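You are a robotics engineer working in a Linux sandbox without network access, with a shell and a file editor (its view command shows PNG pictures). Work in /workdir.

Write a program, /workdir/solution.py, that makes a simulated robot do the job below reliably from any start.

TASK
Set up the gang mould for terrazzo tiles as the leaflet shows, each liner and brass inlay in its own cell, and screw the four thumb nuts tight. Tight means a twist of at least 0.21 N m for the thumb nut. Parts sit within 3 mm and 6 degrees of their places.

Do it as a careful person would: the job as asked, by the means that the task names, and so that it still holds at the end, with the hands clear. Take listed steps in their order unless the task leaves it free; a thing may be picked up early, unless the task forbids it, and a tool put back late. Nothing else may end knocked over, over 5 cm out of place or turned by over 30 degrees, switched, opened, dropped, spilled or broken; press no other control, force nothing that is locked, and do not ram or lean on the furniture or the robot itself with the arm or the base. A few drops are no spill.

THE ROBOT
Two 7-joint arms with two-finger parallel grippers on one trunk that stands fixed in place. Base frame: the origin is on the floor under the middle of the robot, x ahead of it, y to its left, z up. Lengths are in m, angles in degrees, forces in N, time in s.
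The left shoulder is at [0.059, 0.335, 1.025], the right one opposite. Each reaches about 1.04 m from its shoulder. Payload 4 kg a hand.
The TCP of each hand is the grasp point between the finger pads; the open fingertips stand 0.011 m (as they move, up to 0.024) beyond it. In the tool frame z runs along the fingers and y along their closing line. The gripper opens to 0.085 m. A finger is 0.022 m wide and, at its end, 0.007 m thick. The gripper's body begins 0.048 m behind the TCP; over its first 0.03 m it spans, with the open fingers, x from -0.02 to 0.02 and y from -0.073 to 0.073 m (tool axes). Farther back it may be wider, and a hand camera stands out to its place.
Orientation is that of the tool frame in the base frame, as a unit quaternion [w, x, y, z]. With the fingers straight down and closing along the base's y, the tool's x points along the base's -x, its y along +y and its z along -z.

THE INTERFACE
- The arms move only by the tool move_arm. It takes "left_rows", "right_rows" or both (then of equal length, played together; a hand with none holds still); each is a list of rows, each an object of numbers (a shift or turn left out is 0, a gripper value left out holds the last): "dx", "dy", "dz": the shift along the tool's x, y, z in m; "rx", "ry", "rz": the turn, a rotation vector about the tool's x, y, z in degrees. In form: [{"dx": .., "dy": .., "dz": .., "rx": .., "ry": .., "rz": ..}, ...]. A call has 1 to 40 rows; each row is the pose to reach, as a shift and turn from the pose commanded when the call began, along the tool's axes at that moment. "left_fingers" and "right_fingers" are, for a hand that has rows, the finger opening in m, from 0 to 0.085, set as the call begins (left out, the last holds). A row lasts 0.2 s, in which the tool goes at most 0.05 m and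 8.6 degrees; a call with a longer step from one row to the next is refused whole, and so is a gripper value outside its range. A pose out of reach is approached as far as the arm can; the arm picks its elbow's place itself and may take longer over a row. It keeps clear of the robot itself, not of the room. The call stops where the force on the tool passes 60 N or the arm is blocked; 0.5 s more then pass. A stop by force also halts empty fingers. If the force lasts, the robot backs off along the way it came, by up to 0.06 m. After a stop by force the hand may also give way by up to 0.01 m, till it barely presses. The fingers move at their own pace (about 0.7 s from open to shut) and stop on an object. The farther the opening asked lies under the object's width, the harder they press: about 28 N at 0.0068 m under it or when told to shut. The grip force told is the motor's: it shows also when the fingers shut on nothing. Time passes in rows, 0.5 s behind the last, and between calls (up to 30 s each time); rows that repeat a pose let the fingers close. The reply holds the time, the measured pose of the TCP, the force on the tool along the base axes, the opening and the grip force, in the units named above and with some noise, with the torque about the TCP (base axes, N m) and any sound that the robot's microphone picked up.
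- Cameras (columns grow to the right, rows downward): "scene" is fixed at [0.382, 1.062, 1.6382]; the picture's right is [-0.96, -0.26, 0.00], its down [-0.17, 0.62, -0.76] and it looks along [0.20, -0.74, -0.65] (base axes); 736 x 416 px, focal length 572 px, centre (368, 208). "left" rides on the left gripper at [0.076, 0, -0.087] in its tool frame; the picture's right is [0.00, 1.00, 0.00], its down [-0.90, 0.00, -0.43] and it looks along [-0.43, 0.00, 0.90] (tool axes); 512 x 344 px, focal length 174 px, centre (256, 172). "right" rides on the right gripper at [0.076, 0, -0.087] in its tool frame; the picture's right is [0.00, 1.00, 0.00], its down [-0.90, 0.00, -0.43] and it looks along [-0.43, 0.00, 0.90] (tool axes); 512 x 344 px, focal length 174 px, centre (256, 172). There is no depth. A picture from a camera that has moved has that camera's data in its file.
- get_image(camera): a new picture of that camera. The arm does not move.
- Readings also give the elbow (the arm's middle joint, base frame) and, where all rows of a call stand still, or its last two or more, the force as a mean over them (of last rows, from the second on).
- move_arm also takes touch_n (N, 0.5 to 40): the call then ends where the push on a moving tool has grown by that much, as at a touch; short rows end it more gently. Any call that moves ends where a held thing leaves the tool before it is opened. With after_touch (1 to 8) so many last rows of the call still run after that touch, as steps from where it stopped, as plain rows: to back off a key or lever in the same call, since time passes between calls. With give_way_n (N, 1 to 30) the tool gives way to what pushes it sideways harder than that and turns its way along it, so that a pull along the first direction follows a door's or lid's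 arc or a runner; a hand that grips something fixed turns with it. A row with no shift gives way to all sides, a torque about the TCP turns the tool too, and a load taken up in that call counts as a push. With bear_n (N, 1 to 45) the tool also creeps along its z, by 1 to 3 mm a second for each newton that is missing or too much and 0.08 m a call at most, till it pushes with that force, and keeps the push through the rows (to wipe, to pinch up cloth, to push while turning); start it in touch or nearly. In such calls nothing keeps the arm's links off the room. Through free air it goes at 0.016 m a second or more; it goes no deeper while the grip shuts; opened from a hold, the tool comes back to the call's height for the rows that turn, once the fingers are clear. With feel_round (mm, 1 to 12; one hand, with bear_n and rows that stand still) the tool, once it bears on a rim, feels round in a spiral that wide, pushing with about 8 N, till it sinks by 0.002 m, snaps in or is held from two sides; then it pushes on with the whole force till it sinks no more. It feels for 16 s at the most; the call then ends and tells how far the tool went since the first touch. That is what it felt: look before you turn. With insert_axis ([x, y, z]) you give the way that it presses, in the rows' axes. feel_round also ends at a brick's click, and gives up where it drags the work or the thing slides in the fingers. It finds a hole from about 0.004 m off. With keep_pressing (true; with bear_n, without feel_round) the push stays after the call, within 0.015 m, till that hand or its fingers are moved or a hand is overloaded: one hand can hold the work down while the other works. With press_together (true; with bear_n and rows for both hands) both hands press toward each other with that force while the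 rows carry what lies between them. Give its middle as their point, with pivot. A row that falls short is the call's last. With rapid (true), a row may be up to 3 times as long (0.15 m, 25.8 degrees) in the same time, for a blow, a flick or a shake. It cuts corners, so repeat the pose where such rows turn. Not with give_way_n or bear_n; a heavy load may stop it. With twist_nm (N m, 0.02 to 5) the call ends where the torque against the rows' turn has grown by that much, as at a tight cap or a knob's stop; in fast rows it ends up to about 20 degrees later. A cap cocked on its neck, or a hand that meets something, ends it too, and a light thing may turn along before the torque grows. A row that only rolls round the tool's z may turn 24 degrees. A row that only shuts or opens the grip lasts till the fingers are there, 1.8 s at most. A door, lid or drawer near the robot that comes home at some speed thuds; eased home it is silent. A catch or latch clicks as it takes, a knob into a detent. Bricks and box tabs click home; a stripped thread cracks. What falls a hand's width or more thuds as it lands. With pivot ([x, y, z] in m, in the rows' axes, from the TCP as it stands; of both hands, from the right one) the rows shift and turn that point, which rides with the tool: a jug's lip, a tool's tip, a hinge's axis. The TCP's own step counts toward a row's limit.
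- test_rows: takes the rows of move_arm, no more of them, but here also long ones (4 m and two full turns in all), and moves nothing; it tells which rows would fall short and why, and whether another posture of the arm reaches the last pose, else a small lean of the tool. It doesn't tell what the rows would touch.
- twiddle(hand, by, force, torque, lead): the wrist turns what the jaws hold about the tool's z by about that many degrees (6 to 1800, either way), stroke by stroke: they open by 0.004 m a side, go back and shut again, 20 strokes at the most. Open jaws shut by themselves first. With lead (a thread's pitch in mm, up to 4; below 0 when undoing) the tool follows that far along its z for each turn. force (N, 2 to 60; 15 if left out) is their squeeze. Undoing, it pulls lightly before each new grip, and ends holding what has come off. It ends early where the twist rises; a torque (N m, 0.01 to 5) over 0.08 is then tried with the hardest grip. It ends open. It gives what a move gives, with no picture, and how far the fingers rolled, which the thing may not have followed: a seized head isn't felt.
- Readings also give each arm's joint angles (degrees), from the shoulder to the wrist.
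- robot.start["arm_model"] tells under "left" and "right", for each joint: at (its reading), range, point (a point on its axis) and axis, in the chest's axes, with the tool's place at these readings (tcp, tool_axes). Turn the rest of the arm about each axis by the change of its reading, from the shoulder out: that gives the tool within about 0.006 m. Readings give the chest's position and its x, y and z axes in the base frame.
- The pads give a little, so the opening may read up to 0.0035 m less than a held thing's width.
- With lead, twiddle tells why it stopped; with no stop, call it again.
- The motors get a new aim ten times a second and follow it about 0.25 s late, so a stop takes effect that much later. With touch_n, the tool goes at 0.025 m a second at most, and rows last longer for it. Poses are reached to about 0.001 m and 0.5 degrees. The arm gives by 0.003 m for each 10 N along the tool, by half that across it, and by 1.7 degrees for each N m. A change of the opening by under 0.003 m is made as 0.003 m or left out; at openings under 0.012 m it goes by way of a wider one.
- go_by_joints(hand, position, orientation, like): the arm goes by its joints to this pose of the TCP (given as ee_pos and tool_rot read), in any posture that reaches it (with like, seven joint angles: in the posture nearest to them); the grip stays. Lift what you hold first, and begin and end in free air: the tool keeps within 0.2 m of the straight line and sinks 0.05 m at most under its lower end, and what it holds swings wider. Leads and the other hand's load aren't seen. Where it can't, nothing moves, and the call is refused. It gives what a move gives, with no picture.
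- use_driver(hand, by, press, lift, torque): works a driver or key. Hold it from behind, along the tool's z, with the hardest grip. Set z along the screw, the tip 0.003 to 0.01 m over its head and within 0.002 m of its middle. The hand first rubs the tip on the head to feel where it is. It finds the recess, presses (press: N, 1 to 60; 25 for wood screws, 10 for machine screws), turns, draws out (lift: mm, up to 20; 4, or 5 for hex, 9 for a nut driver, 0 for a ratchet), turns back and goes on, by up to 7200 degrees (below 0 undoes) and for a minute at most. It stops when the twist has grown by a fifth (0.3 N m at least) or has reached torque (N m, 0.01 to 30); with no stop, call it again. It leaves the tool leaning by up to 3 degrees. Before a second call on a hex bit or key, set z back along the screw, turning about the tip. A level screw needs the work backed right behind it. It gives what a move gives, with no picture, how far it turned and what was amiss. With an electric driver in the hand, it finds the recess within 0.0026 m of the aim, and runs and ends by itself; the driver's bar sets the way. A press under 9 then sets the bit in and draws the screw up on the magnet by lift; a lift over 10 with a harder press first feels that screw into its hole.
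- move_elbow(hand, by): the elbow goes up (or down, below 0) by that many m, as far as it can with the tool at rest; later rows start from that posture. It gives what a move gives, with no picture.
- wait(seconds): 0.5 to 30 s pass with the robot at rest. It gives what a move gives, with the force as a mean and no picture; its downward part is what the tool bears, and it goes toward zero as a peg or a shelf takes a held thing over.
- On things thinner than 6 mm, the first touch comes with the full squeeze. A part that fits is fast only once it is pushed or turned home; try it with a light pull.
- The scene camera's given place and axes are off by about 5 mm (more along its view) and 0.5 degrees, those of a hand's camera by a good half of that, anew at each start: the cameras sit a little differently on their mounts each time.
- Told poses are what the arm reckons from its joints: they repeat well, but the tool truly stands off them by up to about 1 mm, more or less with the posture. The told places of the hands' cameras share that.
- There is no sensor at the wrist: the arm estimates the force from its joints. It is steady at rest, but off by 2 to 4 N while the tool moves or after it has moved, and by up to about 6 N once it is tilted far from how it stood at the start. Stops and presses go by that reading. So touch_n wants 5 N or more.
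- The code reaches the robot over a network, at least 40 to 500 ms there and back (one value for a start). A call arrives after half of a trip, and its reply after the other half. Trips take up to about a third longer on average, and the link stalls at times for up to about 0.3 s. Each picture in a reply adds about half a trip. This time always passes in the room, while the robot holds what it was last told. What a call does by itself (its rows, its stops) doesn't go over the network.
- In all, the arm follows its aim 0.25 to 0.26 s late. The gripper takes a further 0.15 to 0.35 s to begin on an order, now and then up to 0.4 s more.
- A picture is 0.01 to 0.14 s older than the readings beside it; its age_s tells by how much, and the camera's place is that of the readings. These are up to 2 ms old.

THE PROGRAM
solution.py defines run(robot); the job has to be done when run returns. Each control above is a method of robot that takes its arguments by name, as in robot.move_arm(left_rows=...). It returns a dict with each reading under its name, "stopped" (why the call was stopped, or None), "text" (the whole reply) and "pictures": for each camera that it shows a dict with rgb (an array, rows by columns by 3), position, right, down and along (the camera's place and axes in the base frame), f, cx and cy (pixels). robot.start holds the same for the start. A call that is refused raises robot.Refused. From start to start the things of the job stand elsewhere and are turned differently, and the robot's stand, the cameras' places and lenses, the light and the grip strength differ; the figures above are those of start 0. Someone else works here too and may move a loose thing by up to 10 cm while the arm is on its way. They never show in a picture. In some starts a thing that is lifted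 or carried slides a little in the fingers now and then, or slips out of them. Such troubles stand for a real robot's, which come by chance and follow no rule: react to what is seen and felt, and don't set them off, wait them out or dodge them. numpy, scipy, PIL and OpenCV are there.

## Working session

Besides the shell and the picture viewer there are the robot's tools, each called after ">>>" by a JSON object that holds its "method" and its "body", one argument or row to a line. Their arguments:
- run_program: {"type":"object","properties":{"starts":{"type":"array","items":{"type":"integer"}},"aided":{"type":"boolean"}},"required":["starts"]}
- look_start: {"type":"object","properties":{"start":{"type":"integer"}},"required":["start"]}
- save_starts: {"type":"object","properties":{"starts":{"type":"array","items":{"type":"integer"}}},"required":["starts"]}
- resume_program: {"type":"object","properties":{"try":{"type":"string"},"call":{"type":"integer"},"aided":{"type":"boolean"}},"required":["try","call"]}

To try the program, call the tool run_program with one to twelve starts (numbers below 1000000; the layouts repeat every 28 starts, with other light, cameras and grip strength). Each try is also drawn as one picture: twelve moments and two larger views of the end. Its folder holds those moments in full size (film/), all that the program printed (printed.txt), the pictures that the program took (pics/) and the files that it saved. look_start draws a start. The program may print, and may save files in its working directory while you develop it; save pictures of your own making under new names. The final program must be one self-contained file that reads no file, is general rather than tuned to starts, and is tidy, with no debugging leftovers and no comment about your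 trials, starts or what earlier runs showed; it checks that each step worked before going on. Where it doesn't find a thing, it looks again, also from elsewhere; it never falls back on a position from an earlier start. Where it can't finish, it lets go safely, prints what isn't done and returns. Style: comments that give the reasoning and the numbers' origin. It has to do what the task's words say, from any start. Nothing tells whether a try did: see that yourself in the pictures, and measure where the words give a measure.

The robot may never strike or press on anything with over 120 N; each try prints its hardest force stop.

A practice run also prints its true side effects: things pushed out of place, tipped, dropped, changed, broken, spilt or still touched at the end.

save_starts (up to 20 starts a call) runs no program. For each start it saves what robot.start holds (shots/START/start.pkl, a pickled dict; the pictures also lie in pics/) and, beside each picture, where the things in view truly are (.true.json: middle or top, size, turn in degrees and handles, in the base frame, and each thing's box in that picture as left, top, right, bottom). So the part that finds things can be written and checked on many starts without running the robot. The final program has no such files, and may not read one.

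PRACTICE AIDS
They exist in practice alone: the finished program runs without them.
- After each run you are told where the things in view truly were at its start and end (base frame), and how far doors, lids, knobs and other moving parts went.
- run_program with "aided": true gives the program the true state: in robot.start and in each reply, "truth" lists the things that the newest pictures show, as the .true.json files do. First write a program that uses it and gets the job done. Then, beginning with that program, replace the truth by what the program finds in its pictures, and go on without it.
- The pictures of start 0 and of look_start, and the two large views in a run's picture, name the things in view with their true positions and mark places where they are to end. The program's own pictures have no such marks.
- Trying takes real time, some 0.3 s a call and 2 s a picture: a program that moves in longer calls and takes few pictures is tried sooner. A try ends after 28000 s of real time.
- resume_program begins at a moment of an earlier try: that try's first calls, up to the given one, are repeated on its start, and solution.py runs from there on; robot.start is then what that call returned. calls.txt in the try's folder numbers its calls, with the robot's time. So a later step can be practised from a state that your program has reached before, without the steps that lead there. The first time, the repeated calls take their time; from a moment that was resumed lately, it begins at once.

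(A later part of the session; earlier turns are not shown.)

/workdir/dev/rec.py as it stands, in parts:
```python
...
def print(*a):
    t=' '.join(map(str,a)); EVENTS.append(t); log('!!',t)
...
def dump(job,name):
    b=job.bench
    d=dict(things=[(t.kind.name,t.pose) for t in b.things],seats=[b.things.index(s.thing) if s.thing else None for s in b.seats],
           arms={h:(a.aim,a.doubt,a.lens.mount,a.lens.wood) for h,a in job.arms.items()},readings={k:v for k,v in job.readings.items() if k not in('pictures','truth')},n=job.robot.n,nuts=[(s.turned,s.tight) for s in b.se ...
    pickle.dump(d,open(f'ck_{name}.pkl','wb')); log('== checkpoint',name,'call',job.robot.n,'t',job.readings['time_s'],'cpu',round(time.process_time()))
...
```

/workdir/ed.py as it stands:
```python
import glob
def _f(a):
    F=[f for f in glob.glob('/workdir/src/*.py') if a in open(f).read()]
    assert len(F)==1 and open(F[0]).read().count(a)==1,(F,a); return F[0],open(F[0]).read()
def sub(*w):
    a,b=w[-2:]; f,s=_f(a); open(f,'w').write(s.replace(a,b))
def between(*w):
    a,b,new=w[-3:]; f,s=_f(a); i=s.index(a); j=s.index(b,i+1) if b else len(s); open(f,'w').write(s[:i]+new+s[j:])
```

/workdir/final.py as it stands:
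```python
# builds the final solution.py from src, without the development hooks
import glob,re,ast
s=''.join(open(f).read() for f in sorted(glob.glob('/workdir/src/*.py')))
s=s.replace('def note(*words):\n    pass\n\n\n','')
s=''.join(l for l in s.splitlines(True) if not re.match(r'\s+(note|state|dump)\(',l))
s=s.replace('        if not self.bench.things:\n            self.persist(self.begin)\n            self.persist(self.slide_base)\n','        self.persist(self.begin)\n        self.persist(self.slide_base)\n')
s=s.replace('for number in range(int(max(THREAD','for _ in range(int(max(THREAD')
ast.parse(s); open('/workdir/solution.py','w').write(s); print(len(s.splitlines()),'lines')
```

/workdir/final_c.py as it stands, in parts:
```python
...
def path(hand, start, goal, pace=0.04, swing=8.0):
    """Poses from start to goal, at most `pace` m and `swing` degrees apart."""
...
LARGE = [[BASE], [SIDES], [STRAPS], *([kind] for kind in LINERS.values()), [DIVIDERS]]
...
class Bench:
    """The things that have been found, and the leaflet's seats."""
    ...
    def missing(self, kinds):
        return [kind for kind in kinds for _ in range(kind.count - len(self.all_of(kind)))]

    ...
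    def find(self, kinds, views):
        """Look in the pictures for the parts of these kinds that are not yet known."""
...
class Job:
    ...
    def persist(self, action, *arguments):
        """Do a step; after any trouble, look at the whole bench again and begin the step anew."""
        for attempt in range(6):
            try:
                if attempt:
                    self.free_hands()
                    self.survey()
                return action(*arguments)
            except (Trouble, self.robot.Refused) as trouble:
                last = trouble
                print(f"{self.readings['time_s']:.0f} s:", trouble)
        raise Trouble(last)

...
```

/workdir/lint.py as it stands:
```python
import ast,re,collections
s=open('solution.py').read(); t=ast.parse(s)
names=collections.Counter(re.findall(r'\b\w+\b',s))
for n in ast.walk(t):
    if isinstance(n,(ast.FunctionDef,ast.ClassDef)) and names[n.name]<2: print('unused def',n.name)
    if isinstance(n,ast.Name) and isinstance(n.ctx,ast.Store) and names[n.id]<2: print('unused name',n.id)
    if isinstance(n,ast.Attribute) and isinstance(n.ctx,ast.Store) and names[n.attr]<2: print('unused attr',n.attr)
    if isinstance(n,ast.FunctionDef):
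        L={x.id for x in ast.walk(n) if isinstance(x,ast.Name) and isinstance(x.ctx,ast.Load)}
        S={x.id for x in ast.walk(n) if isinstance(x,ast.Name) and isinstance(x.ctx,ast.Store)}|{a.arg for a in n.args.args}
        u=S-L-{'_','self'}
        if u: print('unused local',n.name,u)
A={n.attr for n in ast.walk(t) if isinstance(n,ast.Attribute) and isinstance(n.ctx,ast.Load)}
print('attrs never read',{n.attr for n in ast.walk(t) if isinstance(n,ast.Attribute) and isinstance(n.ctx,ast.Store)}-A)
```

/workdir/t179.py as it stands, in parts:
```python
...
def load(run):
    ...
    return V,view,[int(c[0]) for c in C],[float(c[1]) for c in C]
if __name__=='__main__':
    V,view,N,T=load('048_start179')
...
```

View /workdir/v/a.png

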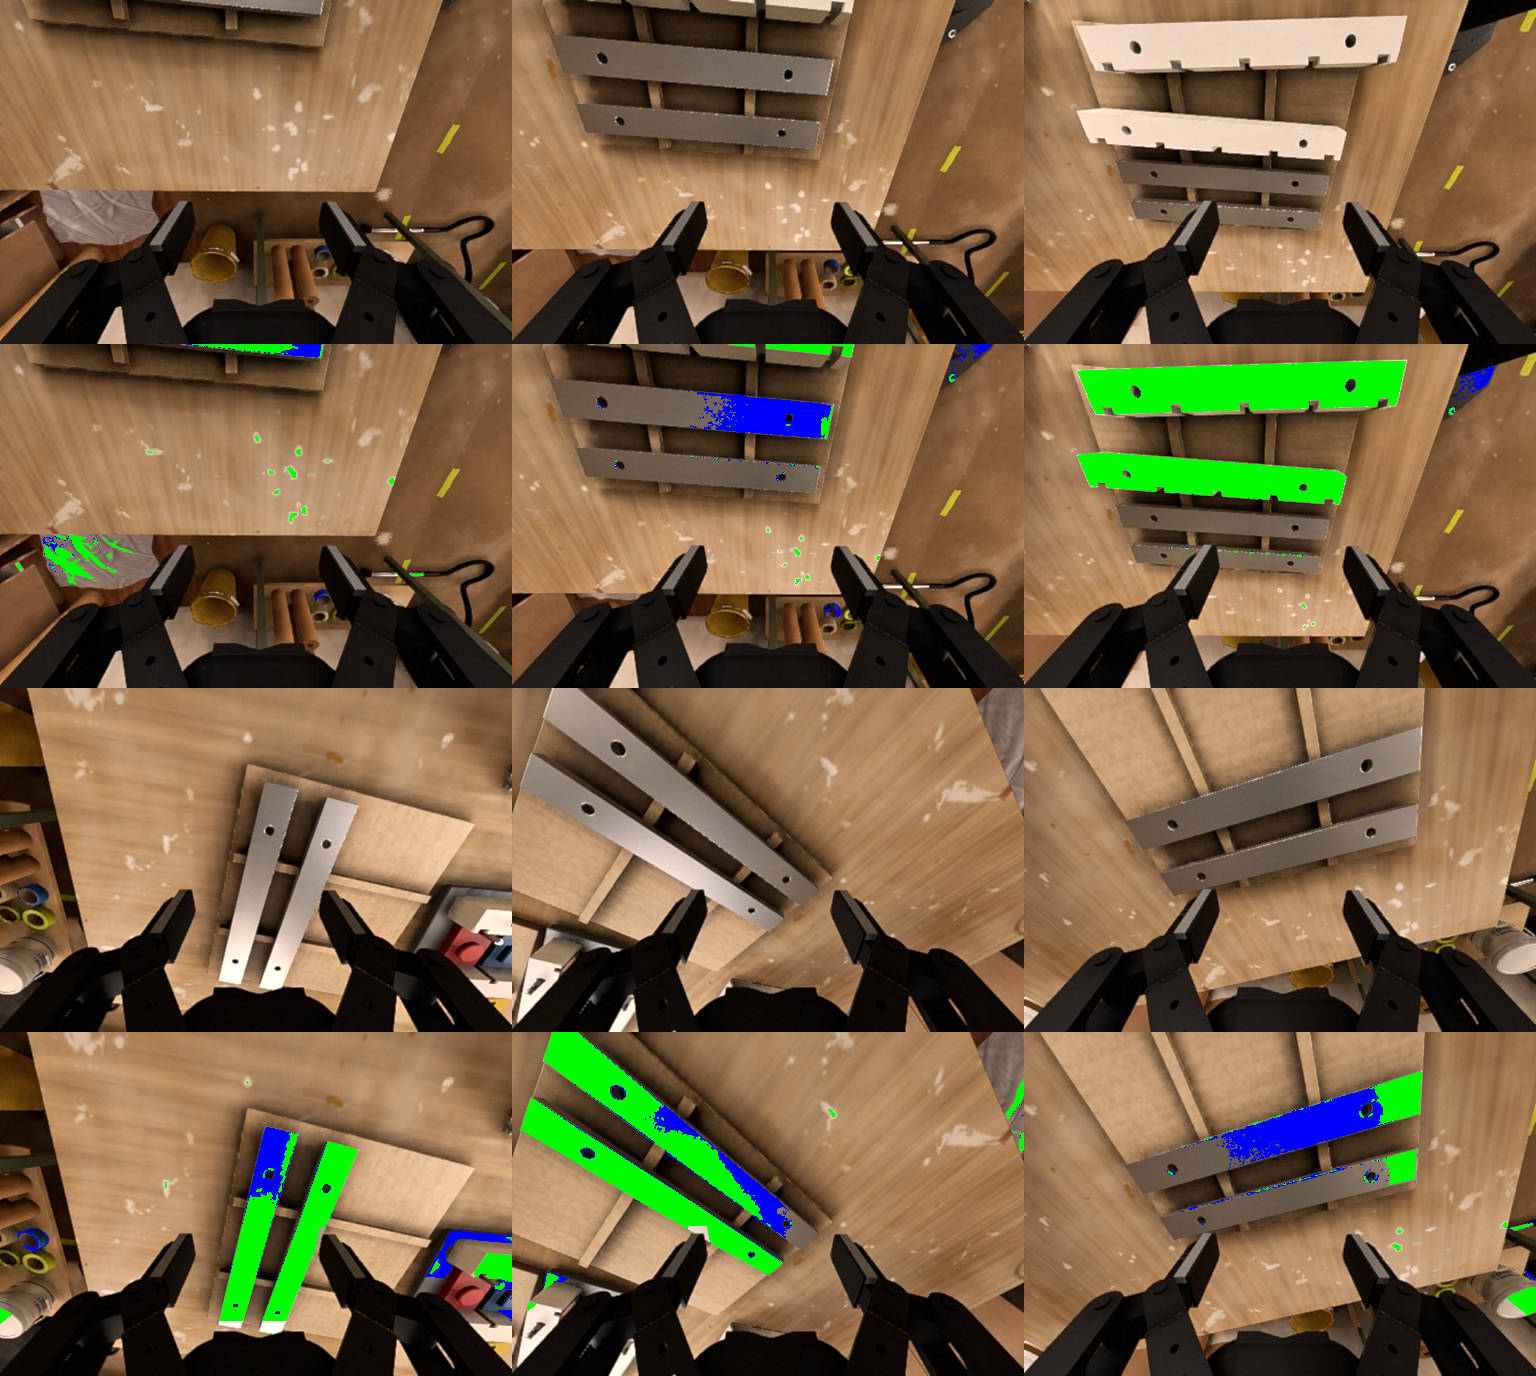

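```bash
cd /workdir && nproc; sed -n 20,33p src/25_kinds.py; grep -n '"grey"\|"white"' src/*.py; cat > tscan.py <<'E'
import sys,os
os.environ['OMP_NUM_THREADS']='1'; os.environ['OPENBLAS_NUM_THREADS']='1'
import t179; from t179 import *
import multiprocessing as mp, pickle
cv2.setNumThreads(1)
def one(run):
    V,view,N,T=load(run); b=Bench(); S=[]
    acc=b.accept
    def spy(finds,least,ex):
        n=len(b.things); acc(finds,least,ex)
        for t in b.things[n:]: S.append((t.kind.name,max(f[0] for f in finds if f[1] is t.pose),t.pose))
    b.accept=spy
    for g in LARGE: b.find(g,V)
    return run,S,[k.name for k in b.missing([k for g in LARGE for k in g])]
if __name__=='__main__':
    R=[os.path.basename(r) for p in ('043','044','045','048') for r in sorted(glob.glob(f'runs/{p}_start*'))]
    with mp.Pool(min(os.cpu_count(),8)) as P: res=P.map(one,R,1)
    pickle.dump(res,open(sys.argv[1],'wb'))
    for run,S,m in res:
        low={n:min(s for k,s,_ in S if n in k) if any(n in k for k,_,_ in S) else 0 for n in ('base','side','strap','divider','liner')}
        if m or min(low.values())<0.27: print(run,{k:round(v,2) for k,v in low.items()},m)
E
time timeout 570 python3 tscan.py scan_old.pkl
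```

```text
2
        """Points all over the surface, so close that no stud fits between them."""
        return np.concatenate([cover(solid, 5 * MM) for solid in self.shape.solids])


BASE = Kind("base", base_shape(), "grey", 1, 360)
SIDES = Kind("slotted side", side_shape(), "white", 2, 360)
STRAPS = Kind("strap", strap_shape(), "grey", 2, 180)
DIVIDERS = Kind("divider", divider_shape(), "grey", 5, 180)
NUTS = Kind("thumb nut", nut_shape(), "dark", 4, 30)
LINERS = {colour: Kind(colour + " liner", liner_shape(colour), colour, 1, 360) for colour in CELLS}
INLAYS = {colour: Kind(name + " inlay", inlay_shape(name), "brass", 1,
                       {"round": 0, "square": 90, "hexagon": 60}[name])
          for colour, name in FORMS.items()}
for inlay in INLAYS.values():
src/25_kinds.py:15:        self.hull, self.reversible = Solid(self.corners), colour in ("white", "brass") or name == "strap"
src/25_kinds.py:24:BASE = Kind("base", base_shape(), "grey", 1, 360)
src/25_kinds.py:25:SIDES = Kind("slotted side", side_shape(), "white", 2, 360)
src/25_kinds.py:26:STRAPS = Kind("strap", strap_shape(), "grey", 2, 180)
src/25_kinds.py:27:DIVIDERS = Kind("divider", divider_shape(), "grey", 5, 180)
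src/30_vision.py:12:    "white": [((-0.6, -0.2, 0.18), (-0.16, 0.15, 9))],
src/30_vision.py:13:    "grey": [((-0.7, -0.2, -1.7), (-0.17, 0.15, 0.35))],
src/37_strays.py:15:    ALIKE = {"grey": ("grey", "dark"), "dark": ("dark", "grey"), "brass": ("brass", "yellow"),
src/37_strays.py:30:                same = (thing.kind.colour in alike) | (wall & (thing.kind is SIDES and "grey" in alike))
043_start140 {'base': np.float64(0.28), 'side': np.float64(0.32), 'strap': np.float64(0.48), 'divider': np.float64(0.24), 'liner': np.float64(0.29)} []
043_start141 {'base': np.float64(0.26), 'side': np.float64(0.42), 'strap': np.float64(0.39), 'divider': np.float64(0.27), 'liner': np.float64(0.37)} []
043_start145 {'base': np.float64(0.35), 'side': np.float64(0.54), 'strap': np.float64(0.47), 'divider': np.float64(0.26), 'liner': np.float64(0.49)} []
043_start147 {'base': np.float64(0.24), 'side': np.float64(0.43), 'strap': np.float64(0.42), 'divider': np.float64(0.27), 'liner': np.float64(0.38)} []
044_start141 {'base': np.float64(0.27), 'side': np.float64(0.43), 'strap': np.float64(0.39), 'divider': np.float64(0.28), 'liner': np.float64(0.38)} []
044_start152 {'base': np.float64(0.26), 'side': np.float64(0.41), 'strap': np.float64(0.5), 'divider': np.float64(0.24), 'liner': np.float64(0.45)} []
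044_start153 {'base': np.float64(0.27), 'side': np.float64(0.51), 'strap': np.float64(0.38), 'divider': np.float64(0.28), 'liner': np.float64(0.39)} []
044_start154 {'base': np.float64(0.24), 'side': np.float64(0.48), 'strap': np.float64(0.54), 'divider': np.float64(0.24), 'liner': np.float64(0.42)} []
044_start155 {'base': np.float64(0.27), 'side': np.float64(0.5), 'strap': np.float64(0.51), 'divider': np.float64(0.26), 'liner': np.float64(0.42)} []
044_start160 {'base': np.float64(0.22), 'side': np.float64(0.44), 'strap': np.float64(0.43), 'divider': np.float64(0.29), 'liner': np.float64(0.43)} []
044_start162 {'base': np.float64(0.29), 'side': np.float64(0.44), 'strap': np.float64(0.47), 'divider': np.float64(0.27), 'liner': np.float64(0.44)} []
045_start164 {'base': np.float64(0.27), 'side': np.float64(0.4), 'strap': np.float64(0.36), 'divider': np.float64(0.28), 'liner': np.float64(0.39)} []
045_start165 {'base': np.float64(0.28), 'side': np.float64(0.46), 'strap': np.float64(0.48), 'divider': np.float64(0.26), 'liner': np.float64(0.44)} []
045_start166 {'base': np.float64(0.26), 'side': np.float64(0.46), 'strap': np.float64(0.39), 'divider': np.float64(0.32), 'liner': np.float64(0.49)} []
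045_start172 {'base': np.float64(0.3), 'side': np.float64(0.43), 'strap': np.float64(0.54), 'divider': np.float64(0.25), 'liner': np.float64(0.42)} []
048_start179 {'base': np.float64(0.23), 'side': np.float64(0.49), 'strap': np.float64(0.23), 'divider': np.float64(0.26), 'liner': np.float64(0.38)} ['strap']
048_start180 {'base': np.float64(0.26), 'side': np.float64(0.57), 'strap': np.float64(0.57), 'divider': np.float64(0.23), 'liner': np.float64(0.44)} []
048_start182 {'base': np.float64(0.23), 'side': np.float64(0.41), 'strap': np.float64(0.44), 'divider': np.float64(0.26), 'liner': np.float64(0.37)} []
048_start186 {'base': np.float64(0.31), 'side': np.float64(0.62), 'strap': np.float64(0.53), 'divider': np.float64(0.27), 'liner': np.float64(0.36)} []
real	7m3.515s
user	13m46.534s
sys	0m5.543s
```

```bash
cd /workdir && python3 - <<'E'
from ed import *
sub("for attempt in range(6):","for attempt in range(9):")
E
python3 final.py && python3 lint.py; diff final_c.py solution.py
```

```text
2588 lines
attrs never read set()
2534c2534
<         for attempt in range(6):
---
>         for attempt in range(9):
```

>>> {"method": "run_program", "body": {
  "starts": [187,188,189,190,191,192,193,194,195,196,197,198]
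}}

```text
start 187: the program ran to its end; ended at 2035 s after 902 calls; force stops 0; side effects: none; picture: runs/049_start187/film.png
truly, at the start (base frame, m): gang mould base middle [0.743, -0.074, 0.767], turned -92.0 degrees; slotted side middle [0.7, 0.163, 0.771], turned 0.0 degrees; clamp strap middle [0.699, 0.335, 0.761], turned 0.0 degrees; slotted side middle [0.651, 0.224, 0.771], turned -178.0 degrees; clamp strap middle [0.699, 0.278, 0.761], turned 0.0 degrees; divider middle [0.585, -0.295, 0.77], turned -90.0 degrees; divider middle [0.635, -0.295, 0.77], turned -90.0 degrees; divider middle [0.685, -0.295, 0.77], turned -90.0 degrees; divider middle [0.735, -0.295, 0.77], turned -90.0 degrees; divider middle [0.785, -0.295, 0.77], turned -90.0 degrees; round inlay middle [0.874, -0.379, 0.749], turned 169.0 degrees; red liner middle [0.59, -0.094, 0.756], turned -90.0 degrees; square inlay middle [0.699, -0.382, 0.758], turned -24.0 degrees; blue liner middle [0.533, 0.061, 0.755], turned 157.0 degrees; green liner middle [0.59, -0.172, 0.755], turned -90.0 degrees; hexagon inlay middle [0.537, -0.378, 0.756], turned -85.0 degrees
truly, at the end (base frame, m): gang mould base middle [0.736, -0.083, 0.767], turned -94.0 degrees; slotted side middle [0.787, -0.086, 0.765], turned 86.0 degrees; clamp strap middle [0.687, -0.08, 0.783], turned -94.0 degrees; slotted side middle [0.687, -0.079, 0.765], turned -94.0 degrees; clamp strap middle [0.787, -0.087, 0.783], turned 86.0 degrees; divider middle [0.742, -0.025, 0.772], turned -4.0 degrees; divider middle [0.737, -0.083, 0.772], turned -4.0 degrees; divider middle [0.733, -0.14, 0.772], turned -4.0 degrees; divider middle [0.746, 0.033, 0.772], turned -4.0 degrees; divider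 middle [0.728, -0.198, 0.772], turned -4.0 degrees; round inlay middle [0.735, 0.003, 0.769], turned 179.0 degrees; red liner middle [0.743, 0.003, 0.758], turned -93.0 degrees; square inlay middle [0.732, -0.054, 0.769], turned -4.0 degrees; blue liner middle [0.739, -0.054, 0.758], turned -94.0 degrees; green liner middle [0.735, -0.112, 0.757], turned -94.0 degrees; hexagon inlay middle [0.723, -0.169, 0.769], turned -34.0 degrees
The mould is set up and its four nuts are tight.

start 188: the program ran to its end; ended at 2392 s after 974 calls; force stops 0; side effects: none; picture: runs/049_start188/film.png
truly, at the start (base frame, m): gang mould base middle [0.746, 0.066, 0.767], turned -91.0 degrees; slotted side middle [0.672, 0.263, 0.771], turned 174.0 degrees; clamp strap middle [0.669, 0.447, 0.761], turned -5.0 degrees; slotted side middle [0.659, 0.333, 0.771], turned -5.0 degrees; clamp strap middle [0.664, 0.39, 0.761], turned -5.0 degrees; divider middle [0.585, -0.195, 0.77], turned -90.0 degrees; divider middle [0.635, -0.195, 0.77], turned -90.0 degrees; divider middle [0.685, -0.195, 0.77], turned -90.0 degrees; divider middle [0.735, -0.195, 0.77], turned -90.0 degrees; divider middle [0.785, -0.195, 0.77], turned -90.0 degrees; round inlay middle [0.759, -0.298, 0.758], turned -97.0 degrees; red liner middle [0.594, -0.005, 0.756], turned -90.0 degrees; square inlay middle [0.532, -0.219, 0.755], turned -7.0 degrees; blue liner middle [0.566, 0.159, 0.756], turned 103.0 degrees; green liner middle [0.594, -0.083, 0.755], turned -90.0 degrees; hexagon inlay middle [0.584, -0.28, 0.758], turned -83.0 degrees
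truly, at the end (base frame, m): gang mould base middle [0.738, 0.069, 0.767], turned -87.0 degrees; slotted side middle [0.788, 0.072, 0.765], turned 93.0 degrees; clamp strap middle [0.687, 0.067, 0.783], turned -87.0 degrees; slotted side middle [0.687, 0.067, 0.765], turned -87.0 degrees; clamp strap middle [0.788, 0.072, 0.783], turned 93.0 degrees; divider middle [0.743, -0.046, 0.772], turned -177.0 degrees; divider middle [0.732, 0.185, 0.772], turned -177.0 degrees; divider middle [0.736, 0.128, 0.772], turned 3.0 degrees; divider middle [0.737, 0.07, 0.772], turned -177.0 degrees; divider middle [0.741, 0.012, 0.772], turned 3.0 degrees; round inlay middle [0.726, 0.157, 0.769], turned -130.0 degrees; red liner middle [0.734, 0.157, 0.758], turned -88.0 degrees; square inlay middle [0.729, 0.099, 0.769], turned 1.0 degrees; blue liner middle [0.737, 0.099, 0.758], turned -89.0 degrees; green liner middle [0.74, 0.041, 0.757], turned -88.0 degrees; hexagon inlay middle [0.733, -0.019, 0.769], turned -29.0 degrees
482 s: stopped in row 3 (right hand): the held thing left the tool; the commanded pose is now the measured one
739 s: stopped in row 3 (left hand): the held thing left the tool; the commanded pose is now the measured one
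The mould is set up and its four nuts are tight.

start 189: the program ran to its end; ended at 2285 s after 885 calls; force stops 0; side effects: none; picture: runs/049_start189/film.png
truly, at the start (base frame, m): gang mould base middle [0.749, 0.03, 0.767], turned -93.0 degrees; slotted side middle [0.655, 0.26, 0.771], turned -4.0 degrees; clamp strap middle [0.667, 0.431, 0.761], turned -4.0 degrees; slotted side middle [0.659, 0.317, 0.771], turned -4.0 degrees; clamp strap middle [0.663, 0.374, 0.761], turned -4.0 degrees; divider middle [0.585, -0.195, 0.77], turned -90.0 degrees; divider middle [0.635, -0.195, 0.77], turned -90.0 degrees; divider middle [0.685, -0.195, 0.77], turned -90.0 degrees; divider middle [0.735, -0.195, 0.77], turned -90.0 degrees; divider middle [0.785, -0.195, 0.77], turned -90.0 degrees; round inlay middle [0.804, -0.302, 0.758], turned 128.0 degrees; red liner middle [0.59, 0.006, 0.756], turned -90.0 degrees; square inlay middle [0.529, -0.338, 0.755], turned 127.0 degrees; blue liner middle [0.59, 0.162, 0.756], turned -90.0 degrees; green liner middle [0.602, -0.084, 0.755], turned 123.0 degrees; hexagon inlay middle [0.709, -0.292, 0.758], turned -116.0 degrees
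truly, at the end (base frame, m): gang mould base middle [0.729, 0.047, 0.767], turned -89.0 degrees; slotted side middle [0.679, 0.046, 0.765], turned -88.0 degrees; clamp strap middle [0.679, 0.046, 0.783], turned -89.0 degrees; slotted side middle [0.778, 0.048, 0.765], turned 91.0 degrees; clamp strap middle [0.778, 0.049, 0.783], turned -89.0 degrees; divider middle [0.725, 0.163, 0.772], turned -178.0 degrees; divider middle [0.728, 0.105, 0.772], turned -178.0 degrees; divider middle [0.73, -0.011, 0.772], turned 2.0 degrees; divider middle [0.729, 0.047, 0.772], turned -178.0 degrees; divider middle [0.732, -0.069, 0.772], turned 2.0 degrees; round inlay middle [0.719, 0.134, 0.769], turned -170.0 degrees; red liner middle [0.727, 0.134, 0.758], turned -88.0 degrees; square inlay middle [0.721, 0.076, 0.769], turned -179.0 degrees; blue liner middle [0.728, 0.076, 0.758], turned -89.0 degrees; green liner middle [0.73, 0.018, 0.757], turned -88.0 degrees; hexagon inlay middle [0.723, -0.041, 0.769], turned 151.0 degrees
1825 s: the thumb nut is not where it was
The mould is set up and its four nuts are tight.

start 190: the program ran to its end; ended at 2405 s after 998 calls; force stops 0; side effects: none; picture: runs/049_start190/film.png
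truly, at the start (base frame, m): gang mould base middle [0.746, 0.049, 0.767], turned -92.0 degrees; slotted side middle [0.66, 0.253, 0.771], turned 6.0 degrees; clamp strap middle [0.702, 0.431, 0.761], turned 1.0 degrees; slotted side middle [0.704, 0.316, 0.771], turned 1.0 degrees; clamp strap middle [0.703, 0.374, 0.761], turned 1.0 degrees; divider middle [0.585, -0.195, 0.77], turned -90.0 degrees; divider middle [0.635, -0.195, 0.77], turned -90.0 degrees; divider middle [0.685, -0.195, 0.77], turned -90.0 degrees; divider middle [0.735, -0.195, 0.77], turned -90.0 degrees; divider middle [0.785, -0.195, 0.77], turned -90.0 degrees; round inlay middle [0.67, -0.287, 0.758], turned 76.0 degrees; red liner middle [0.59, 0.006, 0.756], turned -90.0 degrees; square inlay middle [0.53, -0.309, 0.754], turned -168.0 degrees; blue liner middle [0.536, 0.165, 0.756], turned 15.0 degrees; green liner middle [0.607, -0.07, 0.755], turned -122.0 degrees; hexagon inlay middle [0.82, -0.296, 0.758], turned 101.0 degrees
truly, at the end (base frame, m): gang mould base middle [0.73, 0.064, 0.767], turned -88.0 degrees; slotted side middle [0.779, 0.065, 0.765], turned 92.0 degrees; clamp strap middle [0.68, 0.062, 0.783], turned -88.0 degrees; slotted side middle [0.68, 0.061, 0.765], turned -88.0 degrees; clamp strap middle [0.779, 0.066, 0.783], turned 92.0 degrees; divider middle [0.725, 0.179, 0.772], turned -178.0 degrees; divider middle [0.727, 0.121, 0.772], turned -178.0 degrees; divider middle [0.732, 0.005, 0.772], turned 2.0 degrees; divider middle [0.73, 0.063, 0.772], turned -178.0 degrees; divider middle [0.734, -0.052, 0.772], turned 2.0 degrees; round inlay middle [0.719, 0.15, 0.769], turned 3.0 degrees; red liner middle [0.727, 0.151, 0.758], turned -88.0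 degrees; square inlay middle [0.721, 0.092, 0.769], turned -89.0 degrees; blue liner middle [0.729, 0.092, 0.758], turned -88.0 degrees; green liner middle [0.731, 0.034, 0.757], turned -88.0 degrees; hexagon inlay middle [0.725, -0.024, 0.769], turned 93.0 degrees
194 s: stopped in row 11 (left hand): the held thing left the tool; the commanded pose is now the measured one
300 s: stopped in row 4 (left hand): the held thing left the tool; the commanded pose is now the measured one
618 s: the hand did not get to the yellow liner
The mould is set up and its four nuts are tight.

start 191: the program ran to its end; ended at 2290 s after 992 calls; force stops 0; side effects: none; picture: runs/049_start191/film.png
truly, at the start (base frame, m): gang mould base middle [0.749, 0.145, 0.767], turned -90.0 degrees; slotted side middle [0.716, 0.362, 0.771], turned -2.0 degrees; clamp strap middle [0.722, 0.533, 0.761], turned -2.0 degrees; slotted side middle [0.718, 0.419, 0.771], turned -2.0 degrees; clamp strap middle [0.72, 0.476, 0.761], turned -2.0 degrees; divider middle [0.585, -0.095, 0.77], turned -90.0 degrees; divider middle [0.635, -0.095, 0.77], turned -90.0 degrees; divider middle [0.685, -0.095, 0.77], turned -90.0 degrees; divider middle [0.735, -0.095, 0.77], turned -90.0 degrees; divider middle [0.785, -0.095, 0.77], turned -90.0 degrees; round inlay middle [0.867, -0.182, 0.749], turned 5.0 degrees; red liner middle [0.59, 0.106, 0.756], turned -90.0 degrees; square inlay middle [0.565, -0.194, 0.758], turned 133.0 degrees; blue liner middle [0.59, 0.262, 0.756], turned -90.0 degrees; green liner middle [0.618, 0.016, 0.755], turned -151.0 degrees; hexagon inlay middle [0.532, -0.087, 0.754], turned 177.0 degrees
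truly, at the end (base frame, m): gang mould base middle [0.724, 0.162, 0.767], turned -91.0 degrees; slotted side middle [0.773, 0.162, 0.765], turned 89.0 degrees; clamp strap middle [0.774, 0.162, 0.783], turned -91.0 degrees; slotted side middle [0.674, 0.163, 0.765], turned -90.0 degrees; clamp strap middle [0.674, 0.163, 0.783], turned -91.0 degrees; divider middle [0.725, 0.279, 0.772], turned -1.0 degrees; divider middle [0.725, 0.221, 0.772], turned -1.0 degrees; divider middle [0.724, 0.163, 0.772], turned 180.0 degrees; divider middle [0.724, 0.105, 0.772], turned 179.0 degrees; divider middle [0.723, 0.047, 0.772], turned 0.0 degrees; round inlay middle [0.717, 0.25, 0.769], turned 49.0 degrees; red liner middle [0.725, 0.25, 0.758], turned -91.0 degrees; square inlay middle [0.717, 0.192, 0.769], turned 180.0 degrees; blue liner middle [0.724, 0.191, 0.758], turned -90.0 degrees; green liner middle [0.724, 0.134, 0.757], turned -91.0 degrees; hexagon inlay middle [0.716, 0.076, 0.769], turned -151.0 degrees
329 s: stopped in row 1 (left hand): the held thing left the tool; the commanded pose is now the measured one
583 s: the hexagon inlay did not get down to its spot
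While setting a part aside: stopped in row 6 (left hand): the held thing left the tool; the commanded pose is now the measured one
780 s: stopped in row 3 (left hand): the held thing left the tool; the commanded pose is now the measured one
The mould is set up and its four nuts are tight.

start 192: the program ran to its end; ended at 2390 s after 887 calls; force stops 0; side effects: none; picture: runs/049_start192/film.png
truly, at the start (base frame, m): gang mould base middle [0.749, 0.139, 0.767], turned -87.0 degrees; slotted side middle [0.69, 0.363, 0.771], turned 1.0 degrees; clamp strap middle [0.686, 0.534, 0.761], turned 1.0 degrees; slotted side middle [0.758, 0.417, 0.77], turned -176.0 degrees; clamp strap middle [0.687, 0.478, 0.761], turned 1.0 degrees; divider middle [0.585, -0.095, 0.77], turned -90.0 degrees; divider middle [0.635, -0.095, 0.77], turned -90.0 degrees; divider middle [0.685, -0.095, 0.77], turned -90.0 degrees; divider middle [0.735, -0.095, 0.77], turned -90.0 degrees; divider middle [0.785, -0.095, 0.77], turned -90.0 degrees; round inlay middle [0.835, -0.235, 0.755], turned -121.0 degrees; red liner middle [0.592, 0.114, 0.756], turned -92.0 degrees; square inlay middle [0.71, -0.172, 0.758], turned -124.0 degrees; blue liner middle [0.584, 0.264, 0.756], turned -177.0 degrees; green liner middle [0.569, 0.031, 0.755], turned 78.0 degrees; hexagon inlay middle [0.552, -0.175, 0.758], turned 45.0 degrees
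truly, at the end (base frame, m): gang mould base middle [0.732, 0.15, 0.767], turned -89.0 degrees; slotted side middle [0.682, 0.148, 0.765], turned -89.0 degrees; clamp strap middle [0.783, 0.15, 0.783], turned -89.0 degrees; slotted side middle [0.783, 0.15, 0.765], turned 91.0 degrees; clamp strap middle [0.682, 0.148, 0.783], turned 91.0 degrees; divider middle [0.731, 0.265, 0.772], turned -179.0 degrees; divider middle [0.732, 0.207, 0.772], turned -179.0 degrees; divider middle [0.734, 0.149, 0.772], turned -179.0 degrees; divider middle [0.734, 0.091, 0.772], turned -179.0 degrees; divider middle [0.734, 0.034, 0.772], turned 1.0 degrees; round inlay middle [0.723, 0.237, 0.769], turned -123.0 degrees; red liner middle [0.731, 0.237, 0.758], turned -89.0 degrees; square inlay middle [0.724, 0.178, 0.769], turned -89.0 degrees; blue liner middle [0.732, 0.179, 0.758], turned -89.0 degrees; green liner middle [0.733, 0.121, 0.757], turned -89.0 degrees; hexagon inlay middle [0.727, 0.062, 0.769], turned 92.0 degrees
The mould is set up and its four nuts are tight.

start 193: the program ran to its end; ended at 2275 s after 873 calls; force stops 0; side effects: none; picture: runs/049_start193/film.png
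truly, at the start (base frame, m): gang mould base middle [0.752, 0.031, 0.767], turned -89.0 degrees; slotted side middle [0.707, 0.265, 0.771], turned 3.0 degrees; clamp strap middle [0.698, 0.437, 0.761], turned 3.0 degrees; slotted side middle [0.704, 0.322, 0.771], turned 3.0 degrees; clamp strap middle [0.701, 0.38, 0.761], turned 3.0 degrees; divider middle [0.585, -0.195, 0.77], turned -90.0 degrees; divider middle [0.635, -0.195, 0.77], turned -90.0 degrees; divider middle [0.685, -0.195, 0.77], turned -90.0 degrees; divider middle [0.735, -0.195, 0.77], turned -90.0 degrees; divider middle [0.785, -0.195, 0.77], turned -90.0 degrees; round inlay middle [0.792, -0.277, 0.758], turned 98.0 degrees; red liner middle [0.566, -0.005, 0.756], turned -92.0 degrees; square inlay middle [0.547, -0.284, 0.758], turned -65.0 degrees; blue liner middle [0.606, 0.15, 0.756], turned -172.0 degrees; green liner middle [0.563, -0.083, 0.755], turned -92.0 degrees; hexagon inlay middle [0.53, -0.167, 0.754], turned -147.0 degrees
truly, at the end (base frame, m): gang mould base middle [0.726, 0.048, 0.767], turned -85.0 degrees; slotted side middle [0.776, 0.052, 0.765], turned 95.0 degrees; clamp strap middle [0.676, 0.043, 0.783], turned -85.0 degrees; slotted side middle [0.676, 0.043, 0.765], turned -85.0 degrees; clamp strap middle [0.776, 0.053, 0.783], turned 96.0 degrees; divider middle [0.715, 0.163, 0.772], turned -174.0 degrees; divider middle [0.721, 0.106, 0.772], turned -174.0 degrees; divider middle [0.732, -0.011, 0.772], turned 6.0 degrees; divider middle [0.726, 0.047, 0.772], turned -174.0 degrees; divider middle [0.737, -0.068, 0.772], turned 5.0 degrees; round inlay middle [0.711, 0.133, 0.769], turned 162.0 degrees; red liner middle [0.718, 0.134, 0.758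], turned -84.0 degrees; square inlay middle [0.716, 0.075, 0.769], turned 6.0 degrees; blue liner middle [0.724, 0.076, 0.758], turned -84.0 degrees; green liner middle [0.729, 0.019, 0.757], turned -84.0 degrees; hexagon inlay middle [0.726, -0.04, 0.769], turned -145.0 degrees
The mould is set up and its four nuts are tight.

start 194: the program ran to its end; ended at 2213 s after 950 calls; force stops 0; side effects: none; picture: runs/049_start194/film.png
truly, at the start (base frame, m): gang mould base middle [0.748, 0.01, 0.767], turned -83.0 degrees; slotted side middle [0.685, 0.214, 0.771], turned 0.0 degrees; clamp strap middle [0.685, 0.386, 0.761], turned 0.0 degrees; slotted side middle [0.685, 0.271, 0.771], turned 0.0 degrees; clamp strap middle [0.685, 0.329, 0.761], turned 0.0 degrees; divider middle [0.585, -0.245, 0.77], turned -90.0 degrees; divider middle [0.635, -0.245, 0.77], turned -90.0 degrees; divider middle [0.685, -0.245, 0.77], turned -90.0 degrees; divider middle [0.735, -0.245, 0.77], turned -90.0 degrees; divider middle [0.785, -0.245, 0.77], turned -90.0 degrees; round inlay middle [0.534, -0.315, 0.755], turned 68.0 degrees; red liner middle [0.567, -0.038, 0.756], turned -90.0 degrees; square inlay middle [0.546, -0.222, 0.758], turned 25.0 degrees; blue liner middle [0.567, 0.118, 0.756], turned -90.0 degrees; green liner middle [0.567, -0.116, 0.755], turned -90.0 degrees; hexagon inlay middle [0.818, -0.34, 0.758], turned 170.0 degrees
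truly, at the end (base frame, m): gang mould base middle [0.731, 0.014, 0.767], turned -79.0 degrees; slotted side middle [0.78, 0.023, 0.765], turned 102.0 degrees; clamp strap middle [0.779, 0.024, 0.783], turned -78.0 degrees; slotted side middle [0.682, 0.004, 0.765], turned -79.0 degrees; clamp strap middle [0.682, 0.004, 0.783], turned -78.0 degrees; divider middle [0.742, -0.043, 0.772], turned 11.0 degrees; divider middle [0.731, 0.014, 0.772], turned 11.0 degrees; divider middle [0.708, 0.128, 0.772], turned 11.0 degrees; divider middle [0.72, 0.071, 0.772], turned -169.0 degrees; divider middle [0.753, -0.1, 0.772], turned -169.0 degrees; round inlay middle [0.706, 0.099, 0.769], turned 104.0 degrees; red liner middle [0.714, 0.1, 0.758], turned -78.0 degrees; square inlay middle [0.717, 0.04, 0.769], turned 102.0 degrees; blue liner middle [0.725, 0.043, 0.758], turned -78.0 degrees; green liner middle [0.736, -0.015, 0.757], turned -78.0 degrees; hexagon inlay middle [0.741, -0.074, 0.769], turned 162.0 degrees
336 s: stopped in row 3 (left hand): the held thing left the tool; the commanded pose is now the measured one
426 s: stopped in row 3 (left hand): the held thing left the tool; the commanded pose is now the measured one
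The mould is set up and its four nuts are tight.

start 195: the program ran to its end; ended at 2238 s after 899 calls; force stops 0; side effects: none; picture: runs/049_start195/film.png
truly, at the start (base frame, m): gang mould base middle [0.752, 0.146, 0.767], turned -84.0 degrees; slotted side middle [0.685, 0.364, 0.771], turned 0.0 degrees; clamp strap middle [0.685, 0.536, 0.761], turned 0.0 degrees; slotted side middle [0.685, 0.421, 0.771], turned 0.0 degrees; clamp strap middle [0.685, 0.479, 0.761], turned 0.0 degrees; divider middle [0.585, -0.095, 0.77], turned -90.0 degrees; divider middle [0.635, -0.095, 0.77], turned -90.0 degrees; divider middle [0.685, -0.095, 0.77], turned -90.0 degrees; divider middle [0.735, -0.095, 0.77], turned -90.0 degrees; divider middle [0.785, -0.095, 0.77], turned -90.0 degrees; round inlay middle [0.765, -0.184, 0.758], turned -90.0 degrees; red liner middle [0.614, 0.107, 0.756], turned 176.0 degrees; square inlay middle [0.537, -0.111, 0.756], turned 90.0 degrees; blue liner middle [0.59, 0.262, 0.756], turned -90.0 degrees; green liner middle [0.59, 0.028, 0.755], turned -90.0 degrees; hexagon inlay middle [0.846, -0.206, 0.749], turned 147.0 degrees
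truly, at the end (base frame, m): gang mould base middle [0.727, 0.157, 0.767], turned -87.0 degrees; slotted side middle [0.776, 0.158, 0.765], turned 93.0 degrees; clamp strap middle [0.776, 0.159, 0.783], turned -87.0 degrees; slotted side middle [0.676, 0.154, 0.765], turned -88.0 degrees; clamp strap middle [0.676, 0.155, 0.783], turned -87.0 degrees; divider middle [0.721, 0.272, 0.772], turned -177.0 degrees; divider middle [0.723, 0.214, 0.772], turned -177.0 degrees; divider middle [0.726, 0.156, 0.772], turned -177.0 degrees; divider middle [0.73, 0.098, 0.772], turned -177.0 degrees; divider middle [0.731, 0.04, 0.772], turned -177.0 degrees; round inlay middle [0.715, 0.243, 0.769], turned -27.0 degrees; red liner middle [0.723, 0.243, 0.758], turned -87.0 degrees; square inlay middle [0.717, 0.185, 0.769], turned -87.0 degrees; blue liner middle [0.725, 0.185, 0.758], turned -87.0 degrees; green liner middle [0.728, 0.127, 0.757], turned -87.0 degrees; hexagon inlay middle [0.723, 0.068, 0.769], turned 154.0 degrees
815 s: the divider 5 does not go in
The mould is set up and its four nuts are tight.

start 196: the program ran to its end; ended at 2117 s after 982 calls; force stops 0; side effects: none; picture: runs/049_start196/film.png
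truly, at the start (base frame, m): gang mould base middle [0.754, 0.025, 0.767], turned -89.0 degrees; slotted side middle [0.689, 0.262, 0.771], turned 2.0 degrees; clamp strap middle [0.684, 0.434, 0.761], turned 2.0 degrees; slotted side middle [0.688, 0.319, 0.771], turned 2.0 degrees; clamp strap middle [0.686, 0.377, 0.761], turned 2.0 degrees; divider middle [0.585, -0.195, 0.77], turned -90.0 degrees; divider middle [0.635, -0.195, 0.77], turned -90.0 degrees; divider middle [0.685, -0.195, 0.77], turned -90.0 degrees; divider middle [0.735, -0.195, 0.77], turned -90.0 degrees; divider middle [0.785, -0.195, 0.77], turned -90.0 degrees; round inlay middle [0.765, -0.284, 0.758], turned -90.0 degrees; red liner middle [0.531, -0.081, 0.755], turned 14.0 degrees; square inlay middle [0.536, -0.178, 0.755], turned -13.0 degrees; blue liner middle [0.574, 0.166, 0.756], turned -86.0 degrees; green liner middle [0.61, -0.07, 0.755], turned -14.0 degrees; hexagon inlay middle [0.814, -0.287, 0.758], turned -91.0 degrees
truly, at the end (base frame, m): gang mould base middle [0.742, 0.042, 0.767], turned -84.0 degrees; slotted side middle [0.792, 0.047, 0.765], turned 96.0 degrees; clamp strap middle [0.692, 0.037, 0.783], turned -84.0 degrees; slotted side middle [0.693, 0.036, 0.765], turned -84.0 degrees; clamp strap middle [0.792, 0.048, 0.783], turned -84.0 degrees; divider middle [0.73, 0.157, 0.772], turned -173.0 degrees; divider middle [0.735, 0.099, 0.772], turned -174.0 degrees; divider middle [0.75, -0.016, 0.772], turned 7.0 degrees; divider middle [0.744, 0.041, 0.772], turned -174.0 degrees; divider middle [0.757, -0.074, 0.772], turned 6.0 degrees; round inlay middle [0.726, 0.127, 0.769], turned -23.0 degrees; red liner middle [0.733, 0.128, 0.758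], turned -84.0 degrees; square inlay middle [0.732, 0.069, 0.769], turned 7.0 degrees; blue liner middle [0.739, 0.07, 0.758], turned -83.0 degrees; green liner middle [0.746, 0.013, 0.757], turned -83.0 degrees; hexagon inlay middle [0.745, -0.046, 0.769], turned -84.0 degrees
The mould is set up and its four nuts are tight.

start 197: the program ran to its end; ended at 2424 s after 988 calls; force stops 0; side effects: none; picture: runs/049_start197/film.png
truly, at the start (base frame, m): gang mould base middle [0.745, 0.014, 0.767], turned -89.0 degrees; slotted side middle [0.685, 0.214, 0.771], turned 0.0 degrees; clamp strap middle [0.685, 0.386, 0.761], turned 0.0 degrees; slotted side middle [0.685, 0.271, 0.771], turned 0.0 degrees; clamp strap middle [0.685, 0.329, 0.761], turned 0.0 degrees; divider middle [0.585, -0.245, 0.77], turned -90.0 degrees; divider middle [0.635, -0.245, 0.77], turned -90.0 degrees; divider middle [0.685, -0.245, 0.77], turned -90.0 degrees; divider middle [0.735, -0.245, 0.77], turned -90.0 degrees; divider middle [0.785, -0.245, 0.77], turned -90.0 degrees; round inlay middle [0.566, -0.34, 0.758], turned -28.0 degrees; red liner middle [0.59, -0.044, 0.756], turned -90.0 degrees; square inlay middle [0.626, -0.333, 0.758], turned -78.0 degrees; blue liner middle [0.617, 0.1, 0.756], turned -19.0 degrees; green liner middle [0.602, -0.135, 0.755], turned 75.0 degrees; hexagon inlay middle [0.735, -0.349, 0.758], turned 159.0 degrees
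truly, at the end (base frame, m): gang mould base middle [0.741, -0.007, 0.767], turned -96.0 degrees; slotted side middle [0.691, -0.002, 0.765], turned -96.0 degrees; clamp strap middle [0.791, -0.012, 0.783], turned -96.0 degrees; slotted side middle [0.791, -0.012, 0.765], turned 84.0 degrees; clamp strap middle [0.691, -0.001, 0.783], turned -96.0 degrees; divider middle [0.754, 0.109, 0.772], turned -6.0 degrees; divider middle [0.741, -0.007, 0.772], turned -6.0 degrees; divider middle [0.735, -0.065, 0.772], turned -6.0 degrees; divider middle [0.748, 0.051, 0.772], turned 174.0 degrees; divider middle [0.73, -0.122, 0.772], turned -6.0 degrees; round inlay middle [0.742, 0.08, 0.769], turned 54.0 degrees; red liner middle [0.75, 0.08, 0.758], turned -95.0 degrees; square inlay middle [0.737, 0.022, 0.769], turned -6.0 degrees; blue liner middle [0.744, 0.022, 0.758], turned -95.0 degrees; green liner middle [0.739, -0.036, 0.757], turned -96.0 degrees; hexagon inlay middle [0.724, -0.092, 0.769], turned -156.0 degrees
1239 s: the fingers did not close on the thumb nut
The mould is set up and its four nuts are tight.

start 198: the program ran to its end; ended at 1814 s after 828 calls; force stops 0; side effects: none; picture: runs/049_start198/film.png
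truly, at the start (base frame, m): gang mould base middle [0.747, 0.001, 0.767], turned -95.0 degrees; slotted side middle [0.712, 0.209, 0.771], turned -1.0 degrees; clamp strap middle [0.715, 0.381, 0.761], turned -1.0 degrees; slotted side middle [0.713, 0.266, 0.771], turned -1.0 degrees; clamp strap middle [0.714, 0.324, 0.761], turned -1.0 degrees; divider middle [0.585, -0.245, 0.77], turned -90.0 degrees; divider middle [0.635, -0.245, 0.77], turned -90.0 degrees; divider middle [0.685, -0.245, 0.77], turned -90.0 degrees; divider middle [0.735, -0.245, 0.77], turned -90.0 degrees; divider middle [0.785, -0.245, 0.77], turned -90.0 degrees; round inlay middle [0.606, -0.329, 0.758], turned -143.0 degrees; red liner middle [0.568, -0.057, 0.756], turned 71.0 degrees; square inlay middle [0.536, -0.27, 0.755], turned 1.0 degrees; blue liner middle [0.572, 0.106, 0.756], turned -86.0 degrees; green liner middle [0.587, -0.128, 0.755], turned -86.0 degrees; hexagon inlay middle [0.685, -0.334, 0.758], turned -90.0 degrees
truly, at the end (base frame, m): gang mould base middle [0.713, 0.014, 0.767], turned -87.0 degrees; slotted side middle [0.663, 0.01, 0.765], turned -87.0 degrees; clamp strap middle [0.763, 0.016, 0.783], turned -86.0 degrees; slotted side middle [0.763, 0.017, 0.765], turned 93.0 degrees; clamp strap middle [0.663, 0.01, 0.783], turned -87.0 degrees; divider middle [0.714, 0.014, 0.772], turned 4.0 degrees; divider middle [0.71, 0.072, 0.772], turned 4.0 degrees; divider middle [0.717, -0.045, 0.772], turned 4.0 degrees; divider middle [0.706, 0.13, 0.772], turned -176.0 degrees; divider middle [0.721, -0.102, 0.772], turned 4.0 degrees; round inlay middle [0.7, 0.101, 0.769], turned 145.0 degrees; red liner middle [0.708, 0.101, 0.758], turned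 -87.0 degrees; square inlay middle [0.704, 0.043, 0.769], turned 3.0 degrees; blue liner middle [0.711, 0.043, 0.758], turned -87.0 degrees; green liner middle [0.715, -0.015, 0.757], turned -86.0 degrees; hexagon inlay middle [0.711, -0.075, 0.769], turned -26.0 degrees
The mould is set up and its four nuts are tight.
```

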